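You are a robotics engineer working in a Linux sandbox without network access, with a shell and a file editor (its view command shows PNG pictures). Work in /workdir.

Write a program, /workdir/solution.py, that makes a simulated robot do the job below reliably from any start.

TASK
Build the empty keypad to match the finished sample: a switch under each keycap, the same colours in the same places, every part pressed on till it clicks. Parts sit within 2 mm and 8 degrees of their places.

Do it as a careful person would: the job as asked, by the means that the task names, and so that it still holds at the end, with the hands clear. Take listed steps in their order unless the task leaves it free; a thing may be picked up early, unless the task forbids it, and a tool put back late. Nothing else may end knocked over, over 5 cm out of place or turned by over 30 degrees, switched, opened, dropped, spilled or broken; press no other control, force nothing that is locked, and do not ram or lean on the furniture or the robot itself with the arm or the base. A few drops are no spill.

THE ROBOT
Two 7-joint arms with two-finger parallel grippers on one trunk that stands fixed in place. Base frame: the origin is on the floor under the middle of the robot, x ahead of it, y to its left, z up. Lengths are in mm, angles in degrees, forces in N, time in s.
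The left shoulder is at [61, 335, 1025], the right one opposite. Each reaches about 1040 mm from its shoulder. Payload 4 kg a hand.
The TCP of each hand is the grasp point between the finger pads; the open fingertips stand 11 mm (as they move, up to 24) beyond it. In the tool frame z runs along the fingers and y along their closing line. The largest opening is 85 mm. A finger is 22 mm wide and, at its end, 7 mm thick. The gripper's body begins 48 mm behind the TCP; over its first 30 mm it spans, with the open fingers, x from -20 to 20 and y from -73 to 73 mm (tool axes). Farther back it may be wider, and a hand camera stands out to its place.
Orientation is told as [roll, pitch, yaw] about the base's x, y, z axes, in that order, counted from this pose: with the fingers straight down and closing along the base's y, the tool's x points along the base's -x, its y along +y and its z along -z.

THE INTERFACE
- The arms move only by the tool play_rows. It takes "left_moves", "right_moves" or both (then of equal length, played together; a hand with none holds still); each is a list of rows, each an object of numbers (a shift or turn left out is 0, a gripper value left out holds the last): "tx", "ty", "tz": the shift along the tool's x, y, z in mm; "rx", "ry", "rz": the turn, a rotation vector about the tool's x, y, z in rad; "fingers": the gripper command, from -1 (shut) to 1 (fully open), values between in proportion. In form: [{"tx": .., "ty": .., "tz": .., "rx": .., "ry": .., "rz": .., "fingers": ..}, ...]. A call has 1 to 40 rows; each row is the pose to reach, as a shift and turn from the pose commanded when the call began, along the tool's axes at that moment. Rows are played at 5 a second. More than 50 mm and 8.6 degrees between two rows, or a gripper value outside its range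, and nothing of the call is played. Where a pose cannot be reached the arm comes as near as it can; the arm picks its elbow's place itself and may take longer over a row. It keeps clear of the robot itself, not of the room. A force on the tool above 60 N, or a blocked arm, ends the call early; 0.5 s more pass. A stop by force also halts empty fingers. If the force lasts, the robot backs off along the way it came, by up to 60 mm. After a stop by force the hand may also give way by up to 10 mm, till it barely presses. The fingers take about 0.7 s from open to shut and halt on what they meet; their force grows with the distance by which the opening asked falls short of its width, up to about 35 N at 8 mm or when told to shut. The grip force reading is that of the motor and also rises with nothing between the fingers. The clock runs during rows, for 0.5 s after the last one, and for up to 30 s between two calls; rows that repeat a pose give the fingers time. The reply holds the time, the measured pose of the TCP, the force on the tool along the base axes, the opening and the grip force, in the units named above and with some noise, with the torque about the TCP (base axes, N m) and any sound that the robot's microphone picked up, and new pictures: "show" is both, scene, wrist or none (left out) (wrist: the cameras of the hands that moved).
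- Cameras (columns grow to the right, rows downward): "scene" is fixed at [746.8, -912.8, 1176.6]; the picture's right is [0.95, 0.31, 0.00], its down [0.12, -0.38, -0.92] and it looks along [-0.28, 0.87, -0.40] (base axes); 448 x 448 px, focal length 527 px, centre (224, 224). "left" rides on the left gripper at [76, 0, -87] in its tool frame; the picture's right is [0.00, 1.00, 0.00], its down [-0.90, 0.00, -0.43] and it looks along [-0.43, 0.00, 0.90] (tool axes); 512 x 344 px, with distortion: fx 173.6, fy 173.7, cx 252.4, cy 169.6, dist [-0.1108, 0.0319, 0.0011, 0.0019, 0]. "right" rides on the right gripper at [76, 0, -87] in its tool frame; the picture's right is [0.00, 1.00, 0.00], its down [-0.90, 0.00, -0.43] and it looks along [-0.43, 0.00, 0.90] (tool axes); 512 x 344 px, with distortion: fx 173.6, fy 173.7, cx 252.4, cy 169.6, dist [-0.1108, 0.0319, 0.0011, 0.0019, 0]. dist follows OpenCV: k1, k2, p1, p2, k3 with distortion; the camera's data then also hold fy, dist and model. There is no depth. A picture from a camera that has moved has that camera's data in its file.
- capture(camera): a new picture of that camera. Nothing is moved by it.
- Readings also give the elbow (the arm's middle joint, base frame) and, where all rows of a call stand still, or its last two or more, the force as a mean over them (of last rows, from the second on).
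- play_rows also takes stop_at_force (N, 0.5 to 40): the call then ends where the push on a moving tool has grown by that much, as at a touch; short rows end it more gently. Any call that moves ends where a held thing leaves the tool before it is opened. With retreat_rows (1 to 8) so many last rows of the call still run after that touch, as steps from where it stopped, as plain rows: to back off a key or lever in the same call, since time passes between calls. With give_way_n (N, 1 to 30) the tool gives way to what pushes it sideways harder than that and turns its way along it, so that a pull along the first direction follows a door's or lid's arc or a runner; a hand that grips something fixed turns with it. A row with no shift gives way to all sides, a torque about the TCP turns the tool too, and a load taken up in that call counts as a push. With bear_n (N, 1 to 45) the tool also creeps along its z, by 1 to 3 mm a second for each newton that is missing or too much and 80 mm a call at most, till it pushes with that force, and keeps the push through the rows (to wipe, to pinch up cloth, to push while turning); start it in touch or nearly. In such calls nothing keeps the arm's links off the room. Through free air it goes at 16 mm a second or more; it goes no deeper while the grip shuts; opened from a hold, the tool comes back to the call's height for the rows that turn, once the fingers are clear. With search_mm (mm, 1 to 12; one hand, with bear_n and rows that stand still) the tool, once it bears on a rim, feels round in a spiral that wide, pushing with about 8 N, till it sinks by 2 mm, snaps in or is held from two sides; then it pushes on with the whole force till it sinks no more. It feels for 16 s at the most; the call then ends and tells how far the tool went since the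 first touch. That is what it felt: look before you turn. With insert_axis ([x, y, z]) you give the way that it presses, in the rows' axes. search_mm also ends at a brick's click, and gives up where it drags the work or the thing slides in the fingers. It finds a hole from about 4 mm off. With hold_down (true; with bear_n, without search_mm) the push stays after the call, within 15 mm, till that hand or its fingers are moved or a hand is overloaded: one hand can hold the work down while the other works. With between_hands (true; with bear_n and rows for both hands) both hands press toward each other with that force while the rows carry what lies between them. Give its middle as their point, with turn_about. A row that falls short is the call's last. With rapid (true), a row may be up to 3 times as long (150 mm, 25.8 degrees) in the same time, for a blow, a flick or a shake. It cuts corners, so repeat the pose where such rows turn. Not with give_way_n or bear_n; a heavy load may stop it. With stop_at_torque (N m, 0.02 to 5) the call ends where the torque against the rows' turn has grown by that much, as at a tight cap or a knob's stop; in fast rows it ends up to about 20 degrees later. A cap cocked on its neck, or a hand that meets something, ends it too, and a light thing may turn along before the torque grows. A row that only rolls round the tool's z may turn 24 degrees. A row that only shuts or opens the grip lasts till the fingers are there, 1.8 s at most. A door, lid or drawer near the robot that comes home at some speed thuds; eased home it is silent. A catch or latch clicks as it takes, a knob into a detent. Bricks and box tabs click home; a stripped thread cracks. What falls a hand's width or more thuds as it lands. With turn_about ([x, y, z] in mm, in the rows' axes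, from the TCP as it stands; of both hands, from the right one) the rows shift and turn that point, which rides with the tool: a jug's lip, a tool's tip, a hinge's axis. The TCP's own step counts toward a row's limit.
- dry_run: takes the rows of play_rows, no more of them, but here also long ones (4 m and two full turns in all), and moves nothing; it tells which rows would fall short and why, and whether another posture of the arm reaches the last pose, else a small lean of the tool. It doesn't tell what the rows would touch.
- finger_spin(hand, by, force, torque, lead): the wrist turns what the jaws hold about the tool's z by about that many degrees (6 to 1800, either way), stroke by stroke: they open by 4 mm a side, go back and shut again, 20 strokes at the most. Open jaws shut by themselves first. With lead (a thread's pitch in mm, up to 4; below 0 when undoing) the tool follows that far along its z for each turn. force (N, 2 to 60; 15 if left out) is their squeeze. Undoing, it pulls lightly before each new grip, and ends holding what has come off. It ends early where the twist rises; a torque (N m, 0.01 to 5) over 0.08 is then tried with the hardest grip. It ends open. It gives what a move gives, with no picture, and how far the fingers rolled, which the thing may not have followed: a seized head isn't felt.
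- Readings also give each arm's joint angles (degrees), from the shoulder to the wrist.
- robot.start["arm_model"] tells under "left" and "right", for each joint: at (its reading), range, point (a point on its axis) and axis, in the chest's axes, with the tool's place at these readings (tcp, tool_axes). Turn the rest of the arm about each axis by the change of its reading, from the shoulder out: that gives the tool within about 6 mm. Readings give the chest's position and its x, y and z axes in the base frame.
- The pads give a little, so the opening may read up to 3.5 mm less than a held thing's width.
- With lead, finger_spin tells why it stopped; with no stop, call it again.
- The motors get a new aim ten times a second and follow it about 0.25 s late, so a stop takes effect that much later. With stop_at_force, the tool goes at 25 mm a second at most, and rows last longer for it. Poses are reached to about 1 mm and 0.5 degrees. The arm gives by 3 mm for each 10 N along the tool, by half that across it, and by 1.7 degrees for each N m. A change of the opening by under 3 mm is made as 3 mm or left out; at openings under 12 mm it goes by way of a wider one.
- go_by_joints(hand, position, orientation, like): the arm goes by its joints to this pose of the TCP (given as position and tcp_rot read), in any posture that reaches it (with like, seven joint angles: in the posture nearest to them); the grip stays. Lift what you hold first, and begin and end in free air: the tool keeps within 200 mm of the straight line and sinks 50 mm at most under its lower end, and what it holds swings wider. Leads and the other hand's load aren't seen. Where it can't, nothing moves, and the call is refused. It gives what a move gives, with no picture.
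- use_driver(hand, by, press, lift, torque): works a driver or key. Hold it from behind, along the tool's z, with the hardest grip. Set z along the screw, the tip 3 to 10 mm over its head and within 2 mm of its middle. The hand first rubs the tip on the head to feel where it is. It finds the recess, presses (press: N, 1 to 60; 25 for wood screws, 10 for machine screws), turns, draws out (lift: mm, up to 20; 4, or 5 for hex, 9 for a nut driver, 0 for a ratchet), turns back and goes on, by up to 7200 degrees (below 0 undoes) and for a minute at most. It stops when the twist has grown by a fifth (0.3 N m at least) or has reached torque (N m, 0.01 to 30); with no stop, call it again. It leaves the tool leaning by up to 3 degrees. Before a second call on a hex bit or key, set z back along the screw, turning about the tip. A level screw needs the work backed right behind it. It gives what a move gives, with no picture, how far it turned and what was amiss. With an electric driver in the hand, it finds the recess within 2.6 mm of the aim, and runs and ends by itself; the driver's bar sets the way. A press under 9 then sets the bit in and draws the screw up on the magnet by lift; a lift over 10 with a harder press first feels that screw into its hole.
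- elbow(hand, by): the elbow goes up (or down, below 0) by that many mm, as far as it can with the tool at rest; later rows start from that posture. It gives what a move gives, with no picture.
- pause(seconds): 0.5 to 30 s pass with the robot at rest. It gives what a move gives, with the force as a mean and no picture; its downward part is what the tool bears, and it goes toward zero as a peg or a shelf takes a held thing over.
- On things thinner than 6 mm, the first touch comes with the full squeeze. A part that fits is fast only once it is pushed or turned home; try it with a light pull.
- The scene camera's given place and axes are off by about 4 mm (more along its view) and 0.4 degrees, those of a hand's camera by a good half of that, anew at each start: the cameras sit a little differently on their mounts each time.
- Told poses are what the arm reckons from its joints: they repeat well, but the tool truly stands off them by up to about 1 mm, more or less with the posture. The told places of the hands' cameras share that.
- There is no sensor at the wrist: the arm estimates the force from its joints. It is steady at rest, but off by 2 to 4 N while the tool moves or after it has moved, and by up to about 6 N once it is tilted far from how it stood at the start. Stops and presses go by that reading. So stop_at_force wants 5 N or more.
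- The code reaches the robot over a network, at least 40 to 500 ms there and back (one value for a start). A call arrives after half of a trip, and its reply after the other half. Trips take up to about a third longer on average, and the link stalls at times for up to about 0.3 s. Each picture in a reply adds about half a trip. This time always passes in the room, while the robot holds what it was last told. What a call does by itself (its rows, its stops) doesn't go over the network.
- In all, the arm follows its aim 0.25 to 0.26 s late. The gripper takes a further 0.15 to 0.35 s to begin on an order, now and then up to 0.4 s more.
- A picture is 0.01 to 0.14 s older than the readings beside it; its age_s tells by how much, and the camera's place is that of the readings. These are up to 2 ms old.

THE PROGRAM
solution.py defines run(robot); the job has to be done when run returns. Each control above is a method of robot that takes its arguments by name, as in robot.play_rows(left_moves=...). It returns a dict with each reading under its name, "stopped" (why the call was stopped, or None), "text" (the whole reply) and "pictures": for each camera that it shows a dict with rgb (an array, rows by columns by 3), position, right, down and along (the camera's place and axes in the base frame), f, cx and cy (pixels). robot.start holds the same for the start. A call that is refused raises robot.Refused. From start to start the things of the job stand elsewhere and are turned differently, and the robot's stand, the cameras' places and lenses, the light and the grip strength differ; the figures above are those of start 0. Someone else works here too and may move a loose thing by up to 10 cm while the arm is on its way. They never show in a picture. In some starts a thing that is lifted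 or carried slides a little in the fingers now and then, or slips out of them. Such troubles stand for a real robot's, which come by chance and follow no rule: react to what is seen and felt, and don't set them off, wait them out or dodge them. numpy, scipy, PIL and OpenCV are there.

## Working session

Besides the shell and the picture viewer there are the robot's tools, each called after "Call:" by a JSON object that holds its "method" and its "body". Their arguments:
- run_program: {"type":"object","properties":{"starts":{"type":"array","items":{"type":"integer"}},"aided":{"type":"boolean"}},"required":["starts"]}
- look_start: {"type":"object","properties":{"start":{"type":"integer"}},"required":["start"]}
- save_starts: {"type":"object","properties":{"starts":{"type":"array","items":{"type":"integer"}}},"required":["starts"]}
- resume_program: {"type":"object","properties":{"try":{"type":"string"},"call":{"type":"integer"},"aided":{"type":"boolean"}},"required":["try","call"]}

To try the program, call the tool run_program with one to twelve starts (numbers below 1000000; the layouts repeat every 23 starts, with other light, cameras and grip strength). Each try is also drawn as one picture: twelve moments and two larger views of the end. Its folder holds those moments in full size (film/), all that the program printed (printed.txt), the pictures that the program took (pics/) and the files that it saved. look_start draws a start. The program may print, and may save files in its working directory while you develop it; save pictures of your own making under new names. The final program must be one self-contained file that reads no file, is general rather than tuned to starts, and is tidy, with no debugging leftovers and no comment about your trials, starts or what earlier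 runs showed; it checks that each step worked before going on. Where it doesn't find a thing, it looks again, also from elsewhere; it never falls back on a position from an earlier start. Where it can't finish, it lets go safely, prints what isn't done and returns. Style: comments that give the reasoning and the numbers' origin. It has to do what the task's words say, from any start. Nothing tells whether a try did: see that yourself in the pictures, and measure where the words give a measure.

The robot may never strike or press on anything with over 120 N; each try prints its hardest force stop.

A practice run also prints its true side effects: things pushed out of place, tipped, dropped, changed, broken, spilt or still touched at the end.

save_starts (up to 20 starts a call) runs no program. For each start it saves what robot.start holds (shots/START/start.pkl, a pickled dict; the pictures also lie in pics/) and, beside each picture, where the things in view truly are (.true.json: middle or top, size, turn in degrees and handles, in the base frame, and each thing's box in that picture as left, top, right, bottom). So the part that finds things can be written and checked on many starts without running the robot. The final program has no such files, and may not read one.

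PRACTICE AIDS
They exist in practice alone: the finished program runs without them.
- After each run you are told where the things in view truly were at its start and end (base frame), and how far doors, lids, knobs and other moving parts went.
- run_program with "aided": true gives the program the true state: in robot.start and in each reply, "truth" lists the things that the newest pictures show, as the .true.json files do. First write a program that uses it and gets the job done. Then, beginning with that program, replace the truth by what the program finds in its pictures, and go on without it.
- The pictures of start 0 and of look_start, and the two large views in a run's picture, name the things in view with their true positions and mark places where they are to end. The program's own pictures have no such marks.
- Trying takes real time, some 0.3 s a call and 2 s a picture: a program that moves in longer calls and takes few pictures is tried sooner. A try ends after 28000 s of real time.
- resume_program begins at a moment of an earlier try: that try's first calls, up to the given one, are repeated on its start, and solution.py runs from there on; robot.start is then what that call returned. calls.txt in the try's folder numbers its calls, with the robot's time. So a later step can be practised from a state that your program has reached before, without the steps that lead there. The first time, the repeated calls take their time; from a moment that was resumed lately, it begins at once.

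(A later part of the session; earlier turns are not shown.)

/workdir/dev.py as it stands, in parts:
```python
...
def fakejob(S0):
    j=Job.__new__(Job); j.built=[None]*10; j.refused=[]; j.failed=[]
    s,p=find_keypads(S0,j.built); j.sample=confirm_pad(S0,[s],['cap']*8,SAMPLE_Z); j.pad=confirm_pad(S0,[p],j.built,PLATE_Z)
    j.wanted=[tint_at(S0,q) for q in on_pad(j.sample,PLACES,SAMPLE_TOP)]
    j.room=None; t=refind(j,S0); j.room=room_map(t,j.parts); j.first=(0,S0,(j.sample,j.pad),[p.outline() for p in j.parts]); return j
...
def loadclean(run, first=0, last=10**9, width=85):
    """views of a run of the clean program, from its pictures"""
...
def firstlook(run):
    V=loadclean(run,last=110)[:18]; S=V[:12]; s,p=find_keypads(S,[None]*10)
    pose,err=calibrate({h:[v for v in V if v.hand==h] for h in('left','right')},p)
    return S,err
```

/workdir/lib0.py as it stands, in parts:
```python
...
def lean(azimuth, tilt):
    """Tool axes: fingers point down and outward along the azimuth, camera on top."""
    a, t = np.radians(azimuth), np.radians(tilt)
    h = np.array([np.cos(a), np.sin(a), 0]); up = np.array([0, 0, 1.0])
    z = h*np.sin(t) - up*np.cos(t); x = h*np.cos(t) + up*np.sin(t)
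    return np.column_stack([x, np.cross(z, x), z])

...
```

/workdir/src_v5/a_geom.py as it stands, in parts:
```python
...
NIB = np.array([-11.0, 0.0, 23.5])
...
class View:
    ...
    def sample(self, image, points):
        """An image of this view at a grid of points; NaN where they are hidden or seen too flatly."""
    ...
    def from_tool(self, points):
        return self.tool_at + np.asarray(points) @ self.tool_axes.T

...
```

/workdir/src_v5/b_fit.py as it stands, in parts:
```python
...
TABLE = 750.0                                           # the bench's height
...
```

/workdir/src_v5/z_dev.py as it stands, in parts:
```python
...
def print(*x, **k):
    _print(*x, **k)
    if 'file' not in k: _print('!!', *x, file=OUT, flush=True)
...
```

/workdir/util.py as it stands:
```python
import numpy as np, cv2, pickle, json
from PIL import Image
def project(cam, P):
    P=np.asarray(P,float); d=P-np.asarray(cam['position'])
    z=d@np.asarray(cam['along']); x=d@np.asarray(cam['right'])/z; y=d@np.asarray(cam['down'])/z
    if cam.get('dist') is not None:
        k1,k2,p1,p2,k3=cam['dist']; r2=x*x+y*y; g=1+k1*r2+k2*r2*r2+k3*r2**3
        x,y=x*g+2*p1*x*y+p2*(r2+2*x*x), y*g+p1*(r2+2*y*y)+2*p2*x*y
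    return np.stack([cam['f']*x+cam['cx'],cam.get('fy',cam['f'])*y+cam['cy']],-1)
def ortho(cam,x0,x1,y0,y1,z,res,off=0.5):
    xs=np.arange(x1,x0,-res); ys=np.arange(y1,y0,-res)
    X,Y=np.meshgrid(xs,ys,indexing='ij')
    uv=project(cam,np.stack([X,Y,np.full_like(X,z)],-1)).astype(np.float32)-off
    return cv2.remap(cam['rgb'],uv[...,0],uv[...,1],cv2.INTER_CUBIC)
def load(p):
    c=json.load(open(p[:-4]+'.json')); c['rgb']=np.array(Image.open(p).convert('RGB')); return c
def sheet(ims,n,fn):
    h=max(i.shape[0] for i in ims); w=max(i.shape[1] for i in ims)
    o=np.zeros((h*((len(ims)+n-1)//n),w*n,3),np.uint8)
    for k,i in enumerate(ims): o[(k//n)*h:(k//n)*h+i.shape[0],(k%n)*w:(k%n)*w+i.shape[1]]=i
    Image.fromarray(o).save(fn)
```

View /workdir/v/s50_last.png

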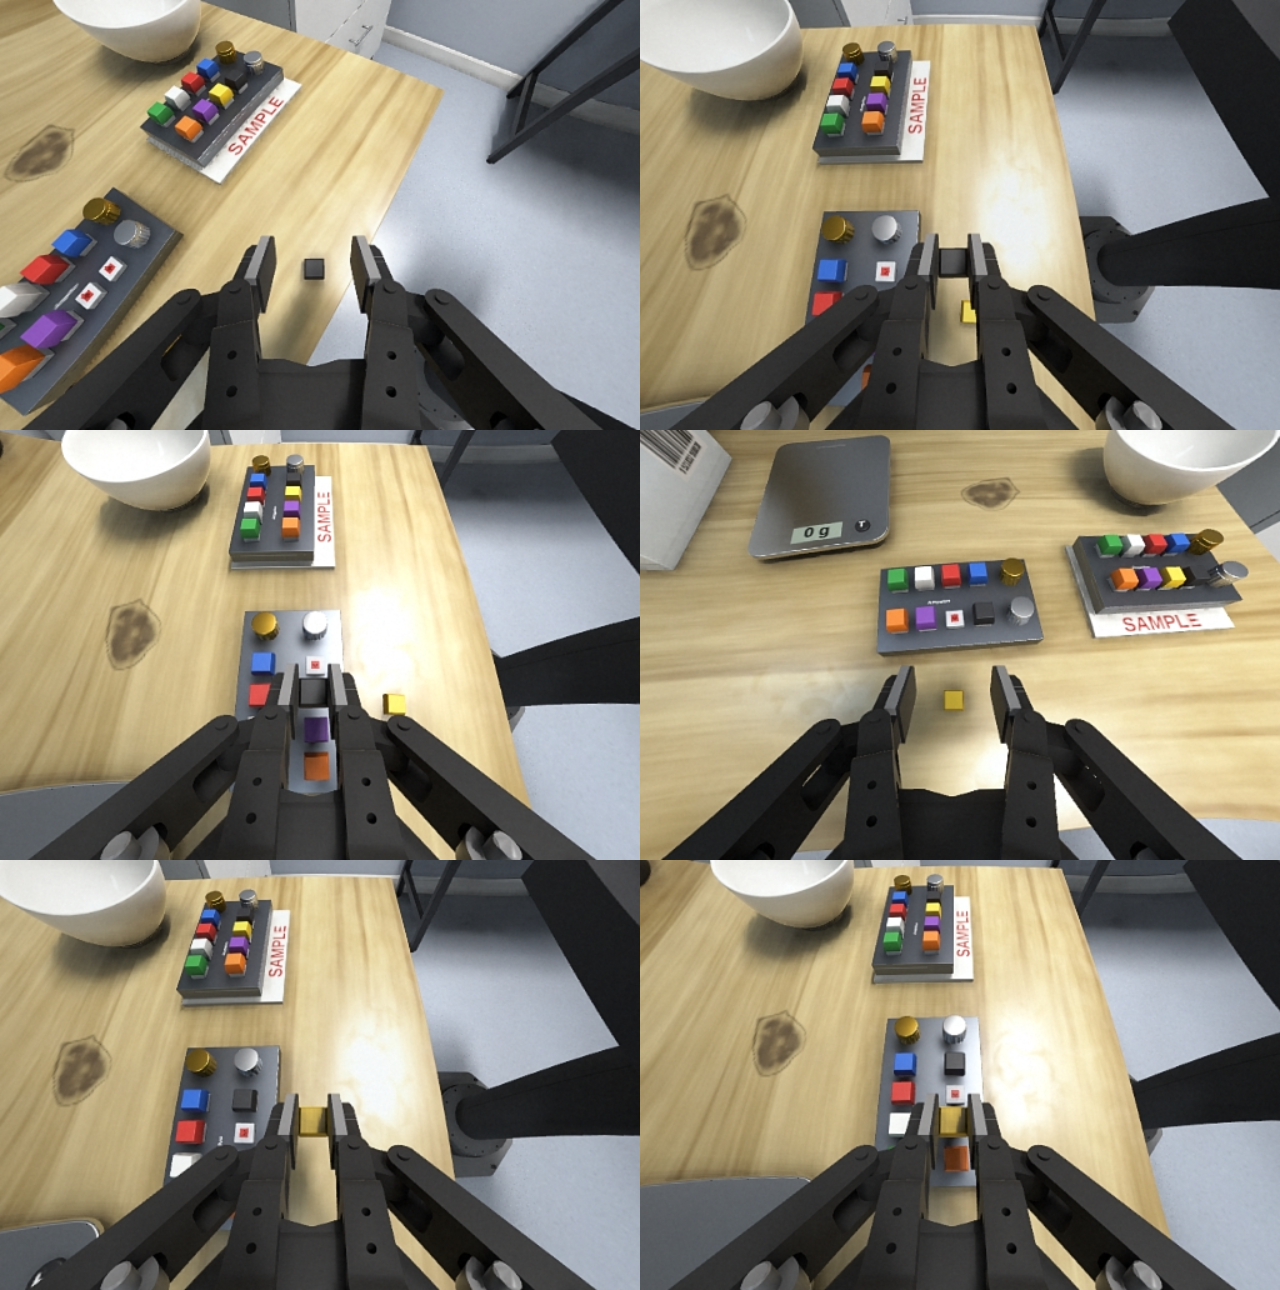

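Call:
{"method": "run_program", "body": {"starts": [55,56,57,58,59,60]}}

```text
start 55: the program ran to its end; ended at 943 s after 589 calls; force stops 0; side effects: none; picture: runs/030_start55/film.png
truly, at the start (base frame, mm): key switch middle [633.0, 235.0, 758.0], turned -119.0 degrees; key switch middle [588.0, 229.0, 758.0], turned 122.0 degrees; key switch middle [636.0, 340.0, 758.0], turned 101.0 degrees; key switch middle [725.0, 247.0, 758.0], turned 33.0 degrees; key switch middle [794.0, 204.0, 758.0], turned 123.0 degrees; key switch middle [643.0, 283.0, 758.0], turned 69.0 degrees; key switch middle [705.0, 321.0, 758.0], turned -103.0 degrees; key switch middle [796.0, 412.0, 758.0], turned 169.0 degrees; green keycap middle [577.0, 108.0, 756.0], turned -2.0 degrees; white keycap middle [645.0, -62.0, 756.0], turned -41.0 degrees; red keycap middle [636.0, 64.0, 756.0], turned 58.0 degrees; blue keycap middle [627.0, 112.0, 756.0], turned -6.0 degrees; orange keycap middle [603.0, -31.0, 756.0], turned 10.0 degrees; purple keycap middle [679.0, 5.0, 756.0], turned 74.0 degrees; yellow keycap middle [642.0, -242.0, 756.0], turned 113.0 degrees; black keycap middle [579.0, 20.0, 756.0], turned -100.0 degrees
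truly, at the end (base frame, mm): key switch middle [726.0, 121.0, 771.0], turned 179.0 degrees; green keycap middle [768.0, 146.0, 780.0], turned -91.0 degrees; white keycap middle [768.0, 121.0, 780.0], turned -90.0 degrees; red keycap middle [768.0, 96.0, 780.0], turned -91.0 degrees; blue keycap middle [768.0, 71.0, 780.0], turned 0.0 degrees; orange keycap middle [726.0, 146.0, 780.0], turned 0.0 degrees; purple keycap middle [726.0, 121.0, 780.0], turned 1.0 degrees; yellow keycap middle [726.0, 96.0, 780.0], turned 90.0 degrees; black keycap middle [726.0, 71.0, 780.0], turned -90.0 degrees; gold knob middle [767.0, 38.0, 779.0], turned 70.0 degrees; silver knob middle [725.0, 38.0, 779.0], turned -135.0 degrees
Setback: the fingers shut to 0.0 mm on a cap
Done: every part clicked into its place.

start 56: the program ran to its end; ended at 893 s after 592 calls; force stops 0; side effects: none; picture: runs/030_start56/film.png
truly, at the start (base frame, mm): key switch middle [592.0, 172.0, 758.0], turned 13.0 degrees; key switch middle [741.0, 434.0, 758.0], turned -38.0 degrees; key switch middle [688.0, 194.0, 758.0], turned -20.0 degrees; key switch middle [732.0, 163.0, 758.0], turned -29.0 degrees; key switch middle [750.0, 264.0, 758.0], turned -130.0 degrees; key switch middle [575.0, 435.0, 758.0], turned 137.0 degrees; key switch middle [538.0, 323.0, 758.0], turned -72.0 degrees; key switch middle [596.0, 224.0, 758.0], turned 129.0 degrees; green keycap middle [563.0, 32.0, 756.0], turned -7.0 degrees; white keycap middle [701.0, -112.0, 756.0], turned 76.0 degrees; red keycap middle [625.0, -77.0, 756.0], turned 116.0 degrees; blue keycap middle [566.0, -263.0, 756.0], turned -131.0 degrees; orange keycap middle [541.0, -218.0, 756.0],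 turned 130.0 degrees; purple keycap middle [637.0, 200.0, 756.0], turned -96.0 degrees; yellow keycap middle [617.0, 59.0, 756.0], turned -29.0 degrees; black keycap middle [549.0, 127.0, 756.0], turned -20.0 degrees
truly, at the end (base frame, mm): key switch middle [676.0, 19.0, 771.0], turned -88.0 degrees; green keycap middle [717.0, 94.0, 780.0], turned -89.0 degrees; white keycap middle [717.0, 69.0, 780.0], turned 2.0 degrees; red keycap middle [718.0, 44.0, 780.0], turned 92.0 degrees; blue keycap middle [718.0, 19.0, 780.0], turned -179.0 degrees; orange keycap middle [675.0, 94.0, 780.0], turned 91.0 degrees; purple keycap middle [675.0, 69.0, 780.0], turned -178.0 degrees; yellow keycap middle [676.0, 44.0, 780.0], turned -88.0 degrees; black keycap middle [676.0, 19.0, 780.0], turned 1.0 degrees; gold knob middle [719.0, -14.0, 779.0], turned -173.0 degrees; silver knob middle [677.0, -14.0, 779.0], turned -170.0 degrees; sample keypad middle [694.0, -238.0, 771.0], turned -98.0 degrees
Setback: the fingers shut to 0.0 mm on a switch
Done: every part clicked into its place.

start 57: the program ran to its end; ended at 884 s after 604 calls; force stops 0; side effects: none; picture: runs/030_start57/film.png
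truly, at the start (base frame, mm): key switch middle [746.0, 109.0, 758.0], turned -158.0 degrees; key switch middle [779.0, 313.0, 758.0], turned -6.0 degrees; key switch middle [673.0, 28.0, 758.0], turned 18.0 degrees; key switch middle [796.0, 103.0, 758.0], turned 52.0 degrees; key switch middle [693.0, 148.0, 758.0], turned -61.0 degrees; key switch middle [708.0, 225.0, 758.0], turned -63.0 degrees; key switch middle [592.0, 121.0, 758.0], turned -64.0 degrees; key switch middle [627.0, -28.0, 758.0], turned -23.0 degrees; green keycap middle [773.0, -380.0, 756.0], turned 29.0 degrees; white keycap middle [657.0, -313.0, 756.0], turned 45.0 degrees; red keycap middle [644.0, -257.0, 756.0], turned 71.0 degrees; blue keycap middle [633.0, 19.0, 756.0], turned -119.0 degrees; orange keycap middle [598.0, -404.0, 756.0], turned -151.0 degrees; purple keycap middle [586.0, -309.0, 756.0], turned 138.0 degrees; yellow keycap middle [664.0, -213.0, 756.0], turned -176.0 degrees; black keycap middle [635.0, -148.0, 756.0], turned 77.0 degrees
truly, at the end (base frame, mm): key switch middle [727.0, -81.0, 771.0], turned -90.0 degrees; key switch middle [727.0, -56.0, 771.0], turned 90.0 degrees; key switch middle [769.0, -82.0, 771.0], turned 90.0 degrees; key switch middle [728.0, -6.0, 771.0], turned 0.0 degrees; key switch middle [727.0, -31.0, 771.0], turned -1.0 degrees; key switch middle [769.0, -57.0, 771.0], turned 0.0 degrees; green keycap middle [770.0, -7.0, 780.0], turned 88.0 degrees; white keycap middle [769.0, -32.0, 780.0], turned 91.0 degrees; red keycap middle [769.0, -57.0, 780.0], turned 92.0 degrees; blue keycap middle [769.0, -82.0, 780.0], turned -90.0 degrees; orange keycap middle [728.0, -6.0, 780.0], turned -90.0 degrees; purple keycap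 middle [727.0, -31.0, 780.0], turned 180.0 degrees; yellow keycap middle [727.0, -56.0, 780.0], turned -90.0 degrees; black keycap middle [727.0, -81.0, 780.0], turned 90.0 degrees; gold knob middle [769.0, -115.0, 779.0], turned -14.0 degrees; silver knob middle [727.0, -114.0, 779.0], turned 69.0 degrees
Setback: the fingers shut to 0.0 mm on a switch
Done: every part clicked into its place.

start 58: the program ran to its end; ended at 1117 s after 597 calls; force stops 0; side effects: none; picture: runs/030_start58/film.png
truly, at the start (base frame, mm): key switch middle [679.0, 210.0, 758.0], turned -138.0 degrees; key switch middle [560.0, 92.0, 758.0], turned 94.0 degrees; key switch middle [546.0, -26.0, 758.0], turned 121.0 degrees; key switch middle [688.0, 76.0, 758.0], turned -21.0 degrees; key switch middle [578.0, 195.0, 758.0], turned -42.0 degrees; key switch middle [621.0, 244.0, 758.0], turned 115.0 degrees; key switch middle [618.0, -19.0, 758.0], turned 81.0 degrees; key switch middle [564.0, 134.0, 758.0], turned 24.0 degrees; green keycap middle [588.0, -100.0, 756.0], turned 27.0 degrees; white keycap middle [539.0, -72.0, 756.0], turned -130.0 degrees; red keycap middle [532.0, -396.0, 756.0], turned 26.0 degrees; blue keycap middle [704.0, -207.0, 756.0], turned -107.0 degrees; orange keycap middle [566.0, -177.0, 756.0], turned -101.0 degrees; purple keycap middle [535.0, -284.0, 756.0], turned 174.0 degrees; yellow keycap middle [536.0, -334.0, 756.0], turned 40.0 degrees; black keycap middle [642.0, -179.0, 756.0], turned -72.0 degrees
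truly, at the end (base frame, mm): key switch middle [673.0, -3.0, 771.0], turned -90.0 degrees; key switch middle [716.0, -53.0, 771.0], turned 90.0 degrees; key switch middle [674.0, -78.0, 771.0], turned -180.0 degrees; key switch middle [715.0, -3.0, 771.0], turned 0.0 degrees; key switch middle [674.0, -28.0, 771.0], turned -180.0 degrees; key switch middle [716.0, -78.0, 771.0], turned -180.0 degrees; key switch middle [674.0, -53.0, 771.0], turned 90.0 degrees; green keycap middle [715.0, -3.0, 780.0], turned 90.0 degrees; white keycap middle [716.0, -28.0, 780.0], turned -90.0 degrees; red keycap middle [716.0, -53.0, 780.0], turned -180.0 degrees; blue keycap middle [716.0, -78.0, 780.0], turned -90.0 degrees; orange keycap middle [673.0, -3.0, 780.0], turned -89.0 degrees; purple keycap middle [674.0, -28.0, 780.0], turned -180.0 degrees; yellow keycap middle [674.0, -53.0, 780.0], turned 91.0 degrees; black keycap middle [674.0, -78.0, 780.0], turned 2.0 degrees; gold knob middle [716.0, -111.0, 779.0], turned 117.0 degrees
Setback: the fingers shut to 0.0 mm on a switch
Done: every part clicked into its place.

start 59: the program ran to its end; ended at 1159 s after 772 calls; force stops 0; side effects: none; picture: runs/030_start59/film.png
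truly, at the start (base frame, mm): key switch middle [727.0, 267.0, 758.0], turned -150.0 degrees; key switch middle [586.0, 51.0, 758.0], turned -78.0 degrees; key switch middle [529.0, 124.0, 758.0], turned 123.0 degrees; key switch middle [553.0, 219.0, 758.0], turned -158.0 degrees; key switch middle [624.0, 412.0, 758.0], turned -67.0 degrees; key switch middle [709.0, 430.0, 758.0], turned 47.0 degrees; key switch middle [721.0, 207.0, 758.0], turned -72.0 degrees; key switch middle [644.0, 277.0, 758.0], turned 36.0 degrees; green keycap middle [598.0, 122.0, 756.0], turned -154.0 degrees; white keycap middle [621.0, 18.0, 756.0], turned -77.0 degrees; red keycap middle [557.0, -39.0, 756.0], turned 117.0 degrees; blue keycap middle [516.0, 25.0, 756.0], turned 150.0 degrees; orange keycap middle [736.0, -20.0, 756.0], turned 134.0 degrees; purple keycap middle [533.0, -97.0, 756.0], turned -31.0 degrees; yellow keycap middle [592.0, -172.0, 756.0], turned 163.0 degrees; black keycap middle [559.0, -246.0, 756.0], turned 176.0 degrees
truly, at the end (base frame, mm): key switch middle [718.0, 144.0, 771.0], turned 180.0 degrees; key switch middle [718.0, 69.0, 771.0], turned -90.0 degrees; key switch middle [676.0, 68.0, 771.0], turned 0.0 degrees; key switch middle [676.0, 143.0, 771.0], turned 89.0 degrees; green keycap middle [718.0, 144.0, 780.0], turned -179.0 degrees; white keycap middle [718.0, 119.0, 780.0], turned 0.0 degrees; red keycap middle [718.0, 94.0, 780.0], turned 91.0 degrees; blue keycap middle [718.0, 69.0, 780.0], turned -180.0 degrees; orange keycap middle [676.0, 143.0, 780.0], turned -90.0 degrees; purple keycap middle [676.0, 118.0, 780.0], turned -90.0 degrees; yellow keycap middle [676.0, 93.0, 780.0], turned -179.0 degrees; black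 keycap middle [676.0, 68.0, 780.0], turned -89.0 degrees; gold knob middle [718.0, 36.0, 779.0], turned -165.0 degrees; silver knob middle [676.0, 35.0, 779.0], turned 33.0 degrees
Setback: the left hand didn't get to [684. 196. 812.]: stopped in row 3 (left hand): the held thing left the tool; the commanded pose is now the measured one
Setback: a cap is no longer where it was
Setback: the right hand didn't get to [624.  64. 812.]: stopped in row 12 (right hand): the held thing left the tool; the commanded pose is now the measured one
Setback: a tipped cap has been turned, and may have fallen either way
Done: every part clicked into its place.

start 60: the program ran to its end; ended at 791 s after 552 calls; force stops 0; side effects: none; picture: runs/030_start60/film.png
truly, at the start (base frame, mm): key switch middle [725.0, 140.0, 758.0], turned 78.0 degrees; key switch middle [612.0, 117.0, 758.0], turned 29.0 degrees; key switch middle [760.0, 172.0, 758.0], turned -53.0 degrees; key switch middle [791.0, 261.0, 758.0], turned 96.0 degrees; key switch middle [578.0, 116.0, 758.0], turned -172.0 degrees; key switch middle [621.0, 274.0, 758.0], turned 70.0 degrees; key switch middle [742.0, 102.0, 758.0], turned 85.0 degrees; key switch middle [609.0, 219.0, 758.0], turned 20.0 degrees; green keycap middle [725.0, -343.0, 756.0], turned -11.0 degrees; white keycap middle [663.0, 78.0, 756.0], turned 117.0 degrees; red keycap middle [665.0, -351.0, 756.0], turned -138.0 degrees; blue keycap middle [654.0, -90.0, 756.0], turned -6.0 degrees; orange keycap middle [604.0, -38.0, 756.0], turned 17.0 degrees; purple keycap middle [572.0, -307.0, 756.0], turned 73.0 degrees; yellow keycap middle [590.0, 3.0, 756.0], turned -39.0 degrees; black keycap middle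 [586.0, -180.0, 756.0], turned -40.0 degrees
truly, at the end (base frame, mm): key switch middle [769.0, -30.0, 771.0], turned 89.0 degrees; key switch middle [769.0, -5.0, 771.0], turned -2.0 degrees; key switch middle [728.0, 21.0, 771.0], turned 89.0 degrees; key switch middle [727.0, -29.0, 771.0], turned 89.0 degrees; key switch middle [728.0, 46.0, 771.0], turned -1.0 degrees; green keycap middle [770.0, 45.0, 780.0], turned 0.0 degrees; white keycap middle [770.0, 20.0, 780.0], turned 178.0 degrees; red keycap middle [769.0, -5.0, 780.0], turned -91.0 degrees; blue keycap middle [769.0, -30.0, 780.0], turned -1.0 degrees; orange keycap middle [728.0, 46.0, 780.0], turned -2.0 degrees; purple keycap middle [728.0, 21.0, 780.0], turned 88.0 degrees; yellow keycap middle [727.0, -4.0, 780.0], turned -2.0 degrees; black keycap middle [727.0, -29.0, 780.0], turned 0.0 degrees; gold knob middle [768.0, -63.0, 779.0], turned 43.0 degrees; silver knob middle [726.0, -62.0, 779.0], turned -165.0 degrees
Done: every part clicked into its place.
```

```bash
cd /workdir; export OMP_NUM_THREADS=1; cat > t15.py <<'E'
from dev import *
# around each empty grasp: the close look before it, and where the parts lie in the next look at the bench
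rows=[]
for run in ('029_start53','030_start55','030_start56','030_start57','030_start58'):
    V=loadclean(run); lean=lambda v:np.degrees(np.arctan2(v.tool_axes[2,0],-v.tool_axes[2,2]))
    isS=[abs(lean(v)-15)<3 and v.from_tool(NIB)[2]>820 for v in V]
    k=next(k for k in range(18,len(V)-11) if all(isS[k:k+12]))
    close=V[k-1]; nib=close.from_tool(NIB); S0,S1=V[:12],V[k:k+12]
    print(run,'close look pic',close.n,'nib',nib)
    ims=[cv2.resize(np.uint8(close.rgb[100:300,106:406]),(450,300))]
    for S in (S0,S1):
        g=np.stack(np.meshgrid(nib[0]+np.arange(120,-120,-0.8),nib[1]+np.arange(120,-120,-0.8),[TABLE+11],indexing='ij'),-1)[:,:,0]
        import warnings; warnings.simplefilter('ignore')
        m=np.uint8(np.nan_to_num(np.nanmedian([v.sample(v.rgb,g) for v in S],0))).copy(); cv2.circle(m,(150,150),22,(255,0,255),1); ims.append(m)
    r=np.hstack(ims).copy(); cv2.putText(r,run,(5,20),0,0.6,(255,0,0),2); rows.append(r)
cv2.imwrite('v/empty.png',np.vstack(rows)[...,::-1])
fs=sorted(glob.glob('runs/030_start58/pics/*.png'),key=lambda f:int(os.path.basename(f).split('_')[0]))
ims=[cv2.resize(cv2.imread(f),(640,430)) for f in fs[-4:]]
cv2.imwrite('v/s58_last.png',np.vstack([np.hstack(ims[k:k+2]) for k in (0,2)]))
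E
timeout 400 python3 t15.py
```

```text
029_start53 close look pic 84 nib [703.75 417.08 810.91]
030_start55 close look pic 515 nib [623.99 112.75 811.44]
030_start56 close look pic 109 nib [597.55 224.65 812.  ]
030_start57 close look pic 118 nib [747.04 110.06 810.81]
030_start58 close look pic 85 nib [678.37 210.84 811.2 ]
```

View /workdir/v/empty.png

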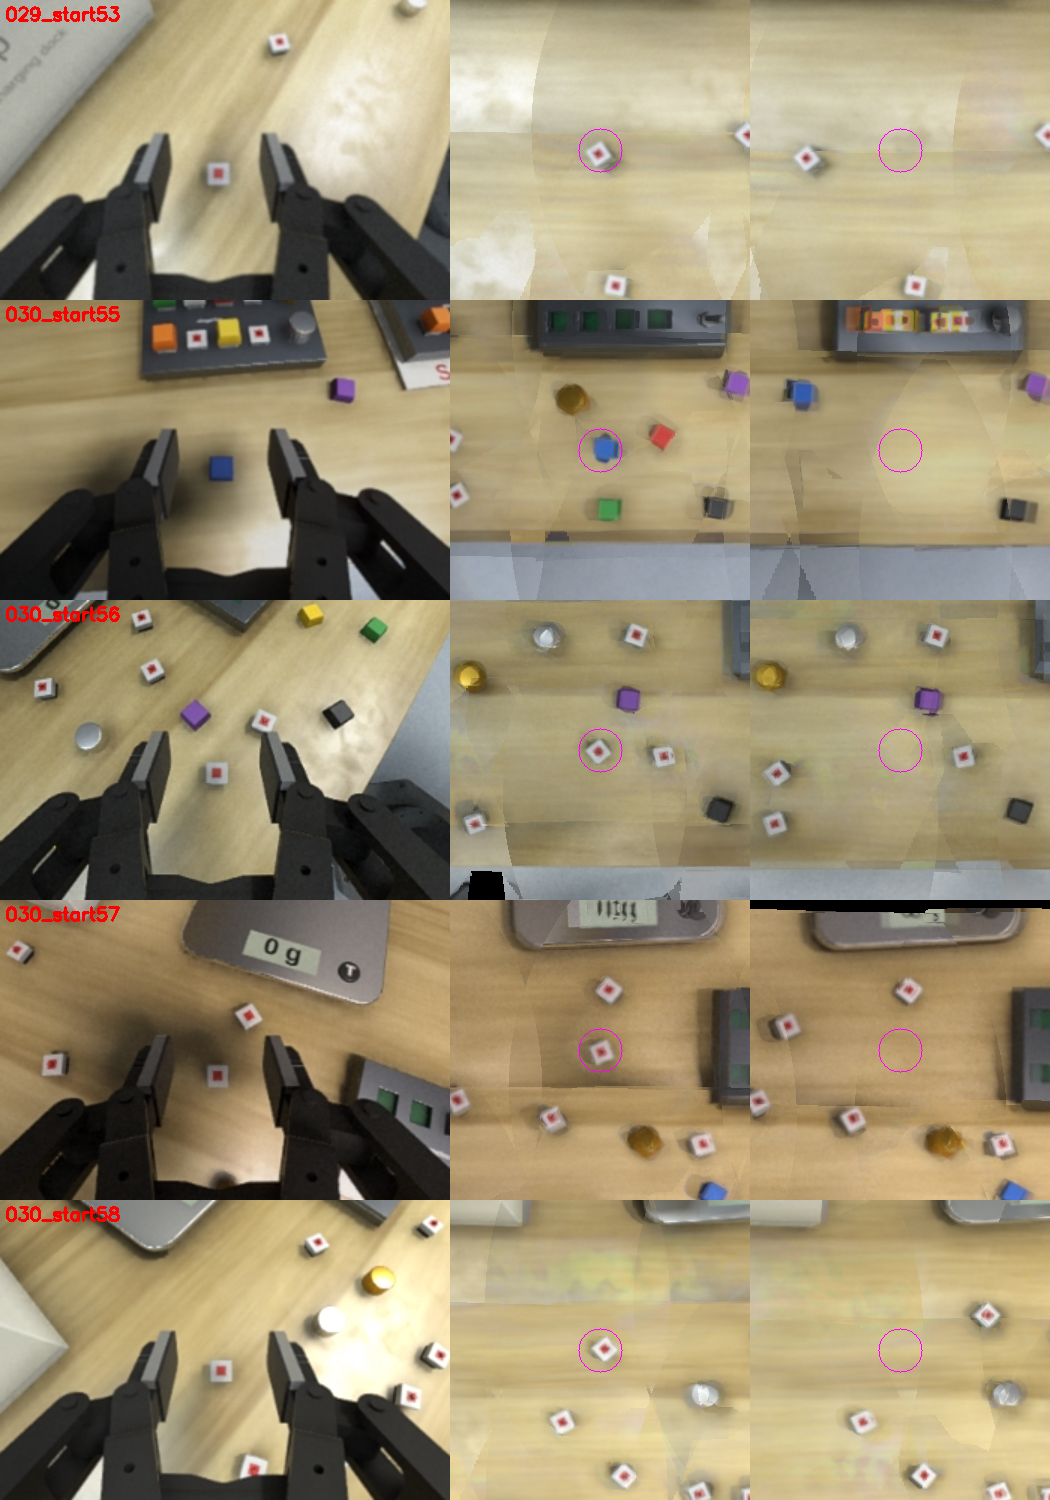

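View /workdir/v/s58_last.png

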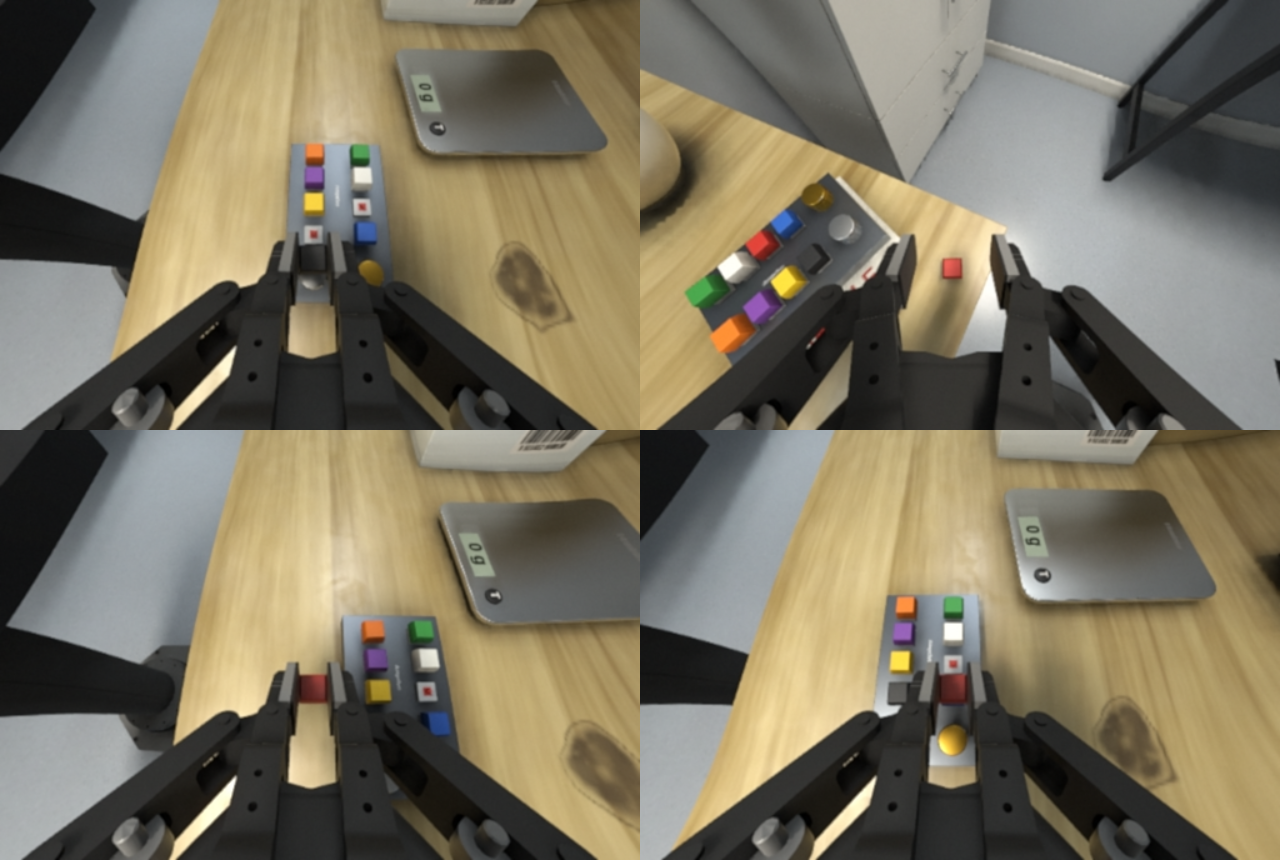

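```bash
cd /workdir; cmp solution.py runs/030_start60/solution.py && echo same; grep -n -i "open(\|pickle\|truth\|trial\|debug\|earlier\|todo\|imwrite\|start [0-9]" solution.py; grep -n "^import\|^from\|print(" solution.py
```

```text
same
11:import cv2
12:import numpy as np
13:from scipy.optimize import least_squares, linear_sum_assignment
14:from scipy.spatial.transform import Rotation
1372:        print("Setback:", setback)
1387:    print("Not done: " + ", ".join(job.missing()) if job.missing() else "Done: every part clicked into its place.")
```

Call:
{"method": "run_program", "body": {"starts": [61,62,63,65,66,67]}}

```text
start 61: the program ran to its end; ended at 1059 s after 634 calls; force stops 0; side effects: none; picture: runs/031_start61/film.png
truly, at the start (base frame, mm): key switch middle [781.0, 122.0, 758.0], turned -62.0 degrees; key switch middle [608.0, 220.0, 758.0], turned -14.0 degrees; key switch middle [618.0, 32.0, 758.0], turned -155.0 degrees; key switch middle [658.0, 244.0, 758.0], turned -108.0 degrees; key switch middle [743.0, 371.0, 758.0], turned 170.0 degrees; key switch middle [740.0, 104.0, 758.0], turned -142.0 degrees; key switch middle [657.0, 72.0, 758.0], turned 90.0 degrees; key switch middle [798.0, 327.0, 758.0], turned -103.0 degrees; green keycap middle [671.0, 30.0, 756.0], turned -23.0 degrees; white keycap middle [632.0, -93.0, 756.0], turned -96.0 degrees; red keycap middle [622.0, -265.0, 756.0], turned 7.0 degrees; blue keycap middle [679.0, 205.0, 756.0], turned -72.0 degrees; orange keycap middle [594.0, -178.0, 756.0], turned 42.0 degrees; purple keycap middle [637.0, -209.0, 756.0], turned -66.0 degrees; yellow keycap middle [663.0, -40.0, 756.0], turned 170.0 degrees; black keycap middle [585.0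, 128.0, 756.0], turned -145.0 degrees
truly, at the end (base frame, mm): green keycap middle [768.0, 46.0, 780.0], turned 91.0 degrees; white keycap middle [768.0, 21.0, 780.0], turned -90.0 degrees; red keycap middle [768.0, -4.0, 780.0], turned 89.0 degrees; blue keycap middle [768.0, -29.0, 780.0], turned -1.0 degrees; orange keycap middle [726.0, 46.0, 780.0], turned 89.0 degrees; purple keycap middle [726.0, 21.0, 780.0], turned -2.0 degrees; yellow keycap middle [726.0, -4.0, 780.0], turned 90.0 degrees; black keycap middle [726.0, -29.0, 780.0], turned -91.0 degrees; gold knob middle [767.0, -62.0, 779.0], turned 42.0 degrees; silver knob middle [725.0, -62.0, 779.0], turned -103.0 degrees
Setback: the cap slipped
Done: every part clicked into its place.

start 62: the program ran to its end; ended at 934 s after 556 calls; force stops 0; side effects: none; picture: runs/031_start62/film.png
truly, at the start (base frame, mm): key switch middle [556.0, 113.0, 758.0], turned 87.0 degrees; key switch middle [610.0, 329.0, 758.0], turned -180.0 degrees; key switch middle [646.0, 315.0, 758.0], turned 167.0 degrees; key switch middle [685.0, 320.0, 758.0], turned 125.0 degrees; key switch middle [606.0, 223.0, 758.0], turned 48.0 degrees; key switch middle [552.0, 343.0, 758.0], turned -105.0 degrees; key switch middle [626.0, 460.0, 758.0], turned -2.0 degrees; key switch middle [627.0, 264.0, 758.0], turned -72.0 degrees; green keycap middle [606.0, -262.0, 756.0], turned 73.0 degrees; white keycap middle [718.0, -66.0, 756.0], turned -109.0 degrees; red keycap middle [601.0, -306.0, 756.0], turned -149.0 degrees; blue keycap middle [629.0, -64.0, 756.0], turned -89.0 degrees; orange keycap middle [609.0, 120.0, 756.0], turned 24.0 degrees; purple keycap middle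 [598.0, 65.0, 756.0], turned 15.0 degrees; yellow keycap middle [537.0, -213.0, 756.0], turned 130.0 degrees; black keycap middle [709.0, 166.0, 756.0], turned 143.0 degrees
truly, at the end (base frame, mm): key switch middle [677.0, 20.0, 771.0], turned 89.0 degrees; green keycap middle [720.0, 94.0, 780.0], turned -1.0 degrees; white keycap middle [720.0, 69.0, 780.0], turned -92.0 degrees; red keycap middle [719.0, 44.0, 780.0], turned 179.0 degrees; blue keycap middle [719.0, 19.0, 780.0], turned 179.0 degrees; orange keycap middle [678.0, 95.0, 780.0], turned -1.0 degrees; purple keycap middle [678.0, 70.0, 780.0], turned -1.0 degrees; yellow keycap middle [677.0, 45.0, 780.0], turned 89.0 degrees; black keycap middle [677.0, 20.0, 780.0], turned 89.0 degrees; gold knob middle [718.0, -14.0, 779.0], turned -52.0 degrees; silver knob middle [676.0, -13.0, 779.0], turned -78.0 degrees; sample keypad middle [701.0, -209.0, 771.0], turned -87.0 degrees
Done: every part clicked into its place.

start 63: the program ran to its end; ended at 1201 s after 793 calls; force stops 0; side effects: none; picture: runs/031_start63/film.png
truly, at the start (base frame, mm): key switch middle [569.0, 154.0, 758.0], turned 122.0 degrees; key switch middle [721.0, 277.0, 758.0], turned 131.0 degrees; key switch middle [747.0, 219.0, 758.0], turned -130.0 degrees; key switch middle [638.0, 154.0, 758.0], turned 133.0 degrees; key switch middle [662.0, 259.0, 758.0], turned 100.0 degrees; key switch middle [601.0, 289.0, 758.0], turned 9.0 degrees; key switch middle [740.0, 173.0, 758.0], turned 7.0 degrees; key switch middle [614.0, 225.0, 758.0], turned 112.0 degrees; green keycap middle [683.0, 179.0, 756.0], turned 4.0 degrees; white keycap middle [599.0, 110.0, 756.0], turned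 -173.0 degrees; red keycap middle [549.0, -302.0, 756.0], turned -20.0 degrees; blue keycap middle [547.0, -218.0, 756.0], turned 172.0 degrees; orange keycap middle [536.0, -66.0, 756.0], turned -127.0 degrees; purple keycap middle [582.0, 41.0, 756.0], turned -128.0 degrees; yellow keycap middle [603.0, -61.0, 756.0], turned -83.0 degrees; black keycap middle [615.0, -244.0, 756.0], turned -54.0 degrees
truly, at the end (base frame, mm): green keycap middle [720.0, 92.0, 780.0], turned -1.0 degrees; white keycap middle [719.0, 67.0, 780.0], turned -91.0 degrees; red keycap middle [718.0, 42.0, 780.0], turned -2.0 degrees; blue keycap middle [718.0, 17.0, 780.0], turned 89.0 degrees; orange keycap middle [678.0, 93.0, 780.0], turned -92.0 degrees; purple keycap middle [677.0, 68.0, 780.0], turned -92.0 degrees; yellow keycap middle [676.0, 43.0, 780.0], turned -1.0 degrees; black keycap middle [676.0, 18.0, 780.0], turned -1.0 degrees; gold knob middle [717.0, -16.0, 779.0], turned 94.0 degrees; silver knob middle [675.0, -15.0, 779.0], turned 48.0 degrees
Setback: the fingers shut to 0.0 mm on a switch
Setback: the right hand didn't get to [624.  16. 812.]: stopped in row 5 (right hand): the held thing left the tool; the commanded pose is now the measured one
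Setback: a tipped cap has been turned, and may have fallen either way
Setback: a tipped cap has been turned, and may have fallen either way
Done: every part clicked into its place.

start 65: the program ran to its end; ended at 986 s after 599 calls; force stops 0; side effects: none; picture: runs/031_start65/film.png
truly, at the start (base frame, mm): key switch middle [688.0, 52.0, 758.0], turned -23.0 degrees; key switch middle [606.0, -45.0, 758.0], turned -40.0 degrees; key switch middle [736.0, 63.0, 758.0], turned 148.0 degrees; key switch middle [641.0, 213.0, 758.0], turned 173.0 degrees; key switch middle [720.0, 206.0, 758.0], turned 87.0 degrees; key switch middle [586.0, 117.0, 758.0], turned 8.0 degrees; key switch middle [761.0, 304.0, 758.0], turned 141.0 degrees; key switch middle [684.0, 238.0, 758.0], turned -131.0 degrees; green keycap middle [624.0, -184.0, 756.0], turned -61.0 degrees; white keycap middle [649.0, -126.0, 756.0], turned -6.0 degrees; red keycap middle [585.0, -295.0, 756.0], turned -177.0 degrees; blue keycap middle [583.0, -347.0, 756.0], turned -24.0 degrees; orange keycap middle [654.0, -390.0, 756.0], turned -21.0 degrees; purple keycap middle [666.0, -294.0, 756.0], turned 168.0 degrees; yellow keycap middle [609.0, -387.0, 756.0], turned -92.0 degrees; black keycap middle [782.0, -165.0, 756.0], turned -9.0 degrees
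truly, at the end (base frame, mm): key switch middle [769.0, -33.0, 771.0], turned 1.0 degrees; key switch middle [769.0, -58.0, 771.0], turned 0.0 degrees; key switch middle [727.0, -33.0, 771.0], turned 180.0 degrees; key switch middle [727.0, -58.0, 771.0], turned -179.0 degrees; key switch middle [727.0, -83.0, 771.0], turned 90.0 degrees; green keycap middle [769.0, -8.0, 780.0], turned 1.0 degrees; white keycap middle [769.0, -33.0, 780.0], turned -1.0 degrees; red keycap middle [769.0, -58.0, 780.0], turned -180.0 degrees; blue keycap middle [769.0, -83.0, 780.0], turned 90.0 degrees; orange keycap middle [727.0, -8.0, 780.0], turned 90.0 degrees; purple keycap middle [727.0, -33.0, 780.0], turned -179.0 degrees; yellow keycap middle [727.0, -58.0, 780.0], turned -89.0 degrees; black keycap middle [727.0, -83.0, 780.0], turned 1.0 degrees; gold knob middle [769.0, -116.0, 779.0], turned -107.0 degrees; silver knob middle [727.0, -116.0, 779.0], turned -172.0 degrees; sample keypad middle [765.0, -295.0, 771.0], turned -90.0 degrees
Done: every part clicked into its place.

start 66: the program ran to its end; ended at 1145 s after 636 calls; force stops 0; side effects: none; picture: runs/031_start66/film.png
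truly, at the start (base frame, mm): key switch middle [674.0, 236.0, 758.0], turned 88.0 degrees; key switch middle [589.0, 98.0, 758.0], turned 30.0 degrees; key switch middle [628.0, 356.0, 758.0], turned -155.0 degrees; key switch middle [584.0, 21.0, 758.0], turned 71.0 degrees; key switch middle [636.0, 239.0, 758.0], turned -34.0 degrees; key switch middle [737.0, 171.0, 758.0], turned 156.0 degrees; key switch middle [648.0, 188.0, 758.0], turned -68.0 degrees; key switch middle [587.0, 131.0, 758.0], turned -179.0 degrees; green keycap middle [555.0, -417.0, 756.0], turned 80.0 degrees; white keycap middle [622.0, 51.0, 756.0], turned -166.0 degrees; red keycap middle [625.0, -405.0, 756.0], turned 130.0 degrees; blue keycap middle [542.0, 28.0, 756.0], turned -166.0 degrees; orange keycap middle [564.0, -132.0, 756.0], turned 98.0 degrees; purple keycap middle [614.0, -157.0, 756.0], turned -149.0 degrees; yellow keycap middle [592.0, -29.0, 756.0], turned -139.0 degrees; black keycap middle [594.0, -302.0, 756.0], turned -31.0 degrees
truly, at the end (base frame, mm): key switch middle [709.0, -79.0, 771.0], turned -5.0 degrees; key switch middle [667.0, -75.0, 771.0], turned -95.0 degrees; key switch middle [711.0, -54.0, 771.0], turned 175.0 degrees; white keycap middle [713.0, -29.0, 780.0], turned -94.0 degrees; red keycap middle [711.0, -54.0, 780.0], turned 176.0 degrees; blue keycap middle [709.0, -79.0, 780.0], turned -95.0 degrees; yellow keycap middle [669.0, -50.0, 780.0], turned -96.0 degrees; black keycap middle [667.0, -75.0, 780.0], turned -3.0 degrees; gold knob middle [707.0, -112.0, 779.0], turned 151.0 degrees; silver knob middle [665.0, -108.0, 779.0], turned 133.0 degrees; sample keypad middle [716.0, -283.0, 771.0], turned -77.0 degrees
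Setback: the keypad is not where it was
Done: every part clicked into its place.

start 67: the program ran to its end; ended at 955 s after 619 calls; force stops 0; side effects: none; picture: runs/031_start67/film.png
truly, at the start (base frame, mm): key switch middle [667.0, 310.0, 758.0], turned 148.0 degrees; key switch middle [618.0, 356.0, 758.0], turned 131.0 degrees; key switch middle [660.0, 373.0, 758.0], turned -150.0 degrees; key switch middle [708.0, 400.0, 758.0], turned -137.0 degrees; key switch middle [774.0, 361.0, 758.0], turned 55.0 degrees; key switch middle [672.0, 480.0, 758.0], turned 151.0 degrees; key switch middle [743.0, 238.0, 758.0], turned 140.0 degrees; key switch middle [637.0, 241.0, 758.0], turned -83.0 degrees; green keycap middle [770.0, -21.0, 756.0], turned -109.0 degrees; white keycap middle [658.0, -232.0, 756.0], turned -165.0 degrees; red keycap middle [587.0, -49.0, 756.0], turned -168.0 degrees; blue keycap middle [634.0, 69.0, 756.0], turned 19.0 degrees; orange keycap middle [609.0, -188.0, 756.0], turned -96.0 degrees; purple keycap middle [624.0, 3.0, 756.0], turned -60.0 degrees; yellow keycap middle [677.0, 3.0, 756.0], turned 42.0 degrees; black keycap middle [692.0, 242.0, 756.0], turned 96.0 degrees
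truly, at the end (base frame, mm): key switch middle [727.0, 72.0, 771.0], turned 89.0 degrees; green keycap middle [770.0, 146.0, 780.0], turned 180.0 degrees; white keycap middle [770.0, 121.0, 780.0], turned 178.0 degrees; red keycap middle [769.0, 96.0, 780.0], turned 179.0 degrees; blue keycap middle [769.0, 71.0, 780.0], turned -1.0 degrees; orange keycap middle [728.0, 146.0, 780.0], turned 179.0 degrees; purple keycap middle [728.0, 122.0, 780.0], turned -91.0 degrees; yellow keycap middle [727.0, 97.0, 780.0], turned -2.0 degrees; black keycap middle [727.0, 72.0, 780.0], turned 88.0 degrees; gold knob middle [768.0, 38.0, 779.0], turned -98.0 degrees; silver knob middle [726.0, 39.0, 779.0], turned -5.0 degrees
Setback: the fingers shut to 0.0 mm on a cap
Done: every part clicked into its place.
```

```bash
cd /workdir; export OMP_NUM_THREADS=1; cat > t16.py <<'E'
from dev import *
run='031_start66'
V=loadclean(run); lean=lambda v:np.degrees(np.arctan2(v.tool_axes[2,0],-v.tool_axes[2,2]))
isS=[abs(lean(v)-15)<3 and v.from_tool(NIB)[2]>820 for v in V]
k=next(k for k in range(18,len(V)-11) if all(isS[k:k+12]))
print(len(V),k,[(v.n,v.hand,v.from_tool(NIB).round().tolist()) for v in V[k-7:k]])
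ims=[]
for v in V[k-6:k]+V[-3:]:
    m=cv2.resize(np.uint8(v.rgb),(512,344)).copy(); cv2.putText(m,str(v.n),(5,22),0,0.7,(255,0,0),2); ims.append(m)
cv2.imwrite('v/s66.png',np.vstack([np.hstack(ims[j:j+3]) for j in (0,3,6)])[...,::-1])
S,err=firstlook(run); j=fakejob(S); print('first',j.pad,j.sample)
E
timeout 400 python3 t16.py
```

```text
91 46 [(298, 'left', [635.0, 241.0, 811.0]), (306, 'left', [625.0, -55.0, 813.0]), (309, 'left', [674.0, -52.0, 811.0]), (329, 'left', [608.0, -92.0, 812.0]), (336, 'left', [708.0, -163.0, 812.0]), (339, 'left', [715.0, -84.0, 812.0]), (343, 'left', [716.0, -50.0, 811.0])]
first [699.6  -43.21   0.  ] [ 722.15 -263.76   12.65]
```

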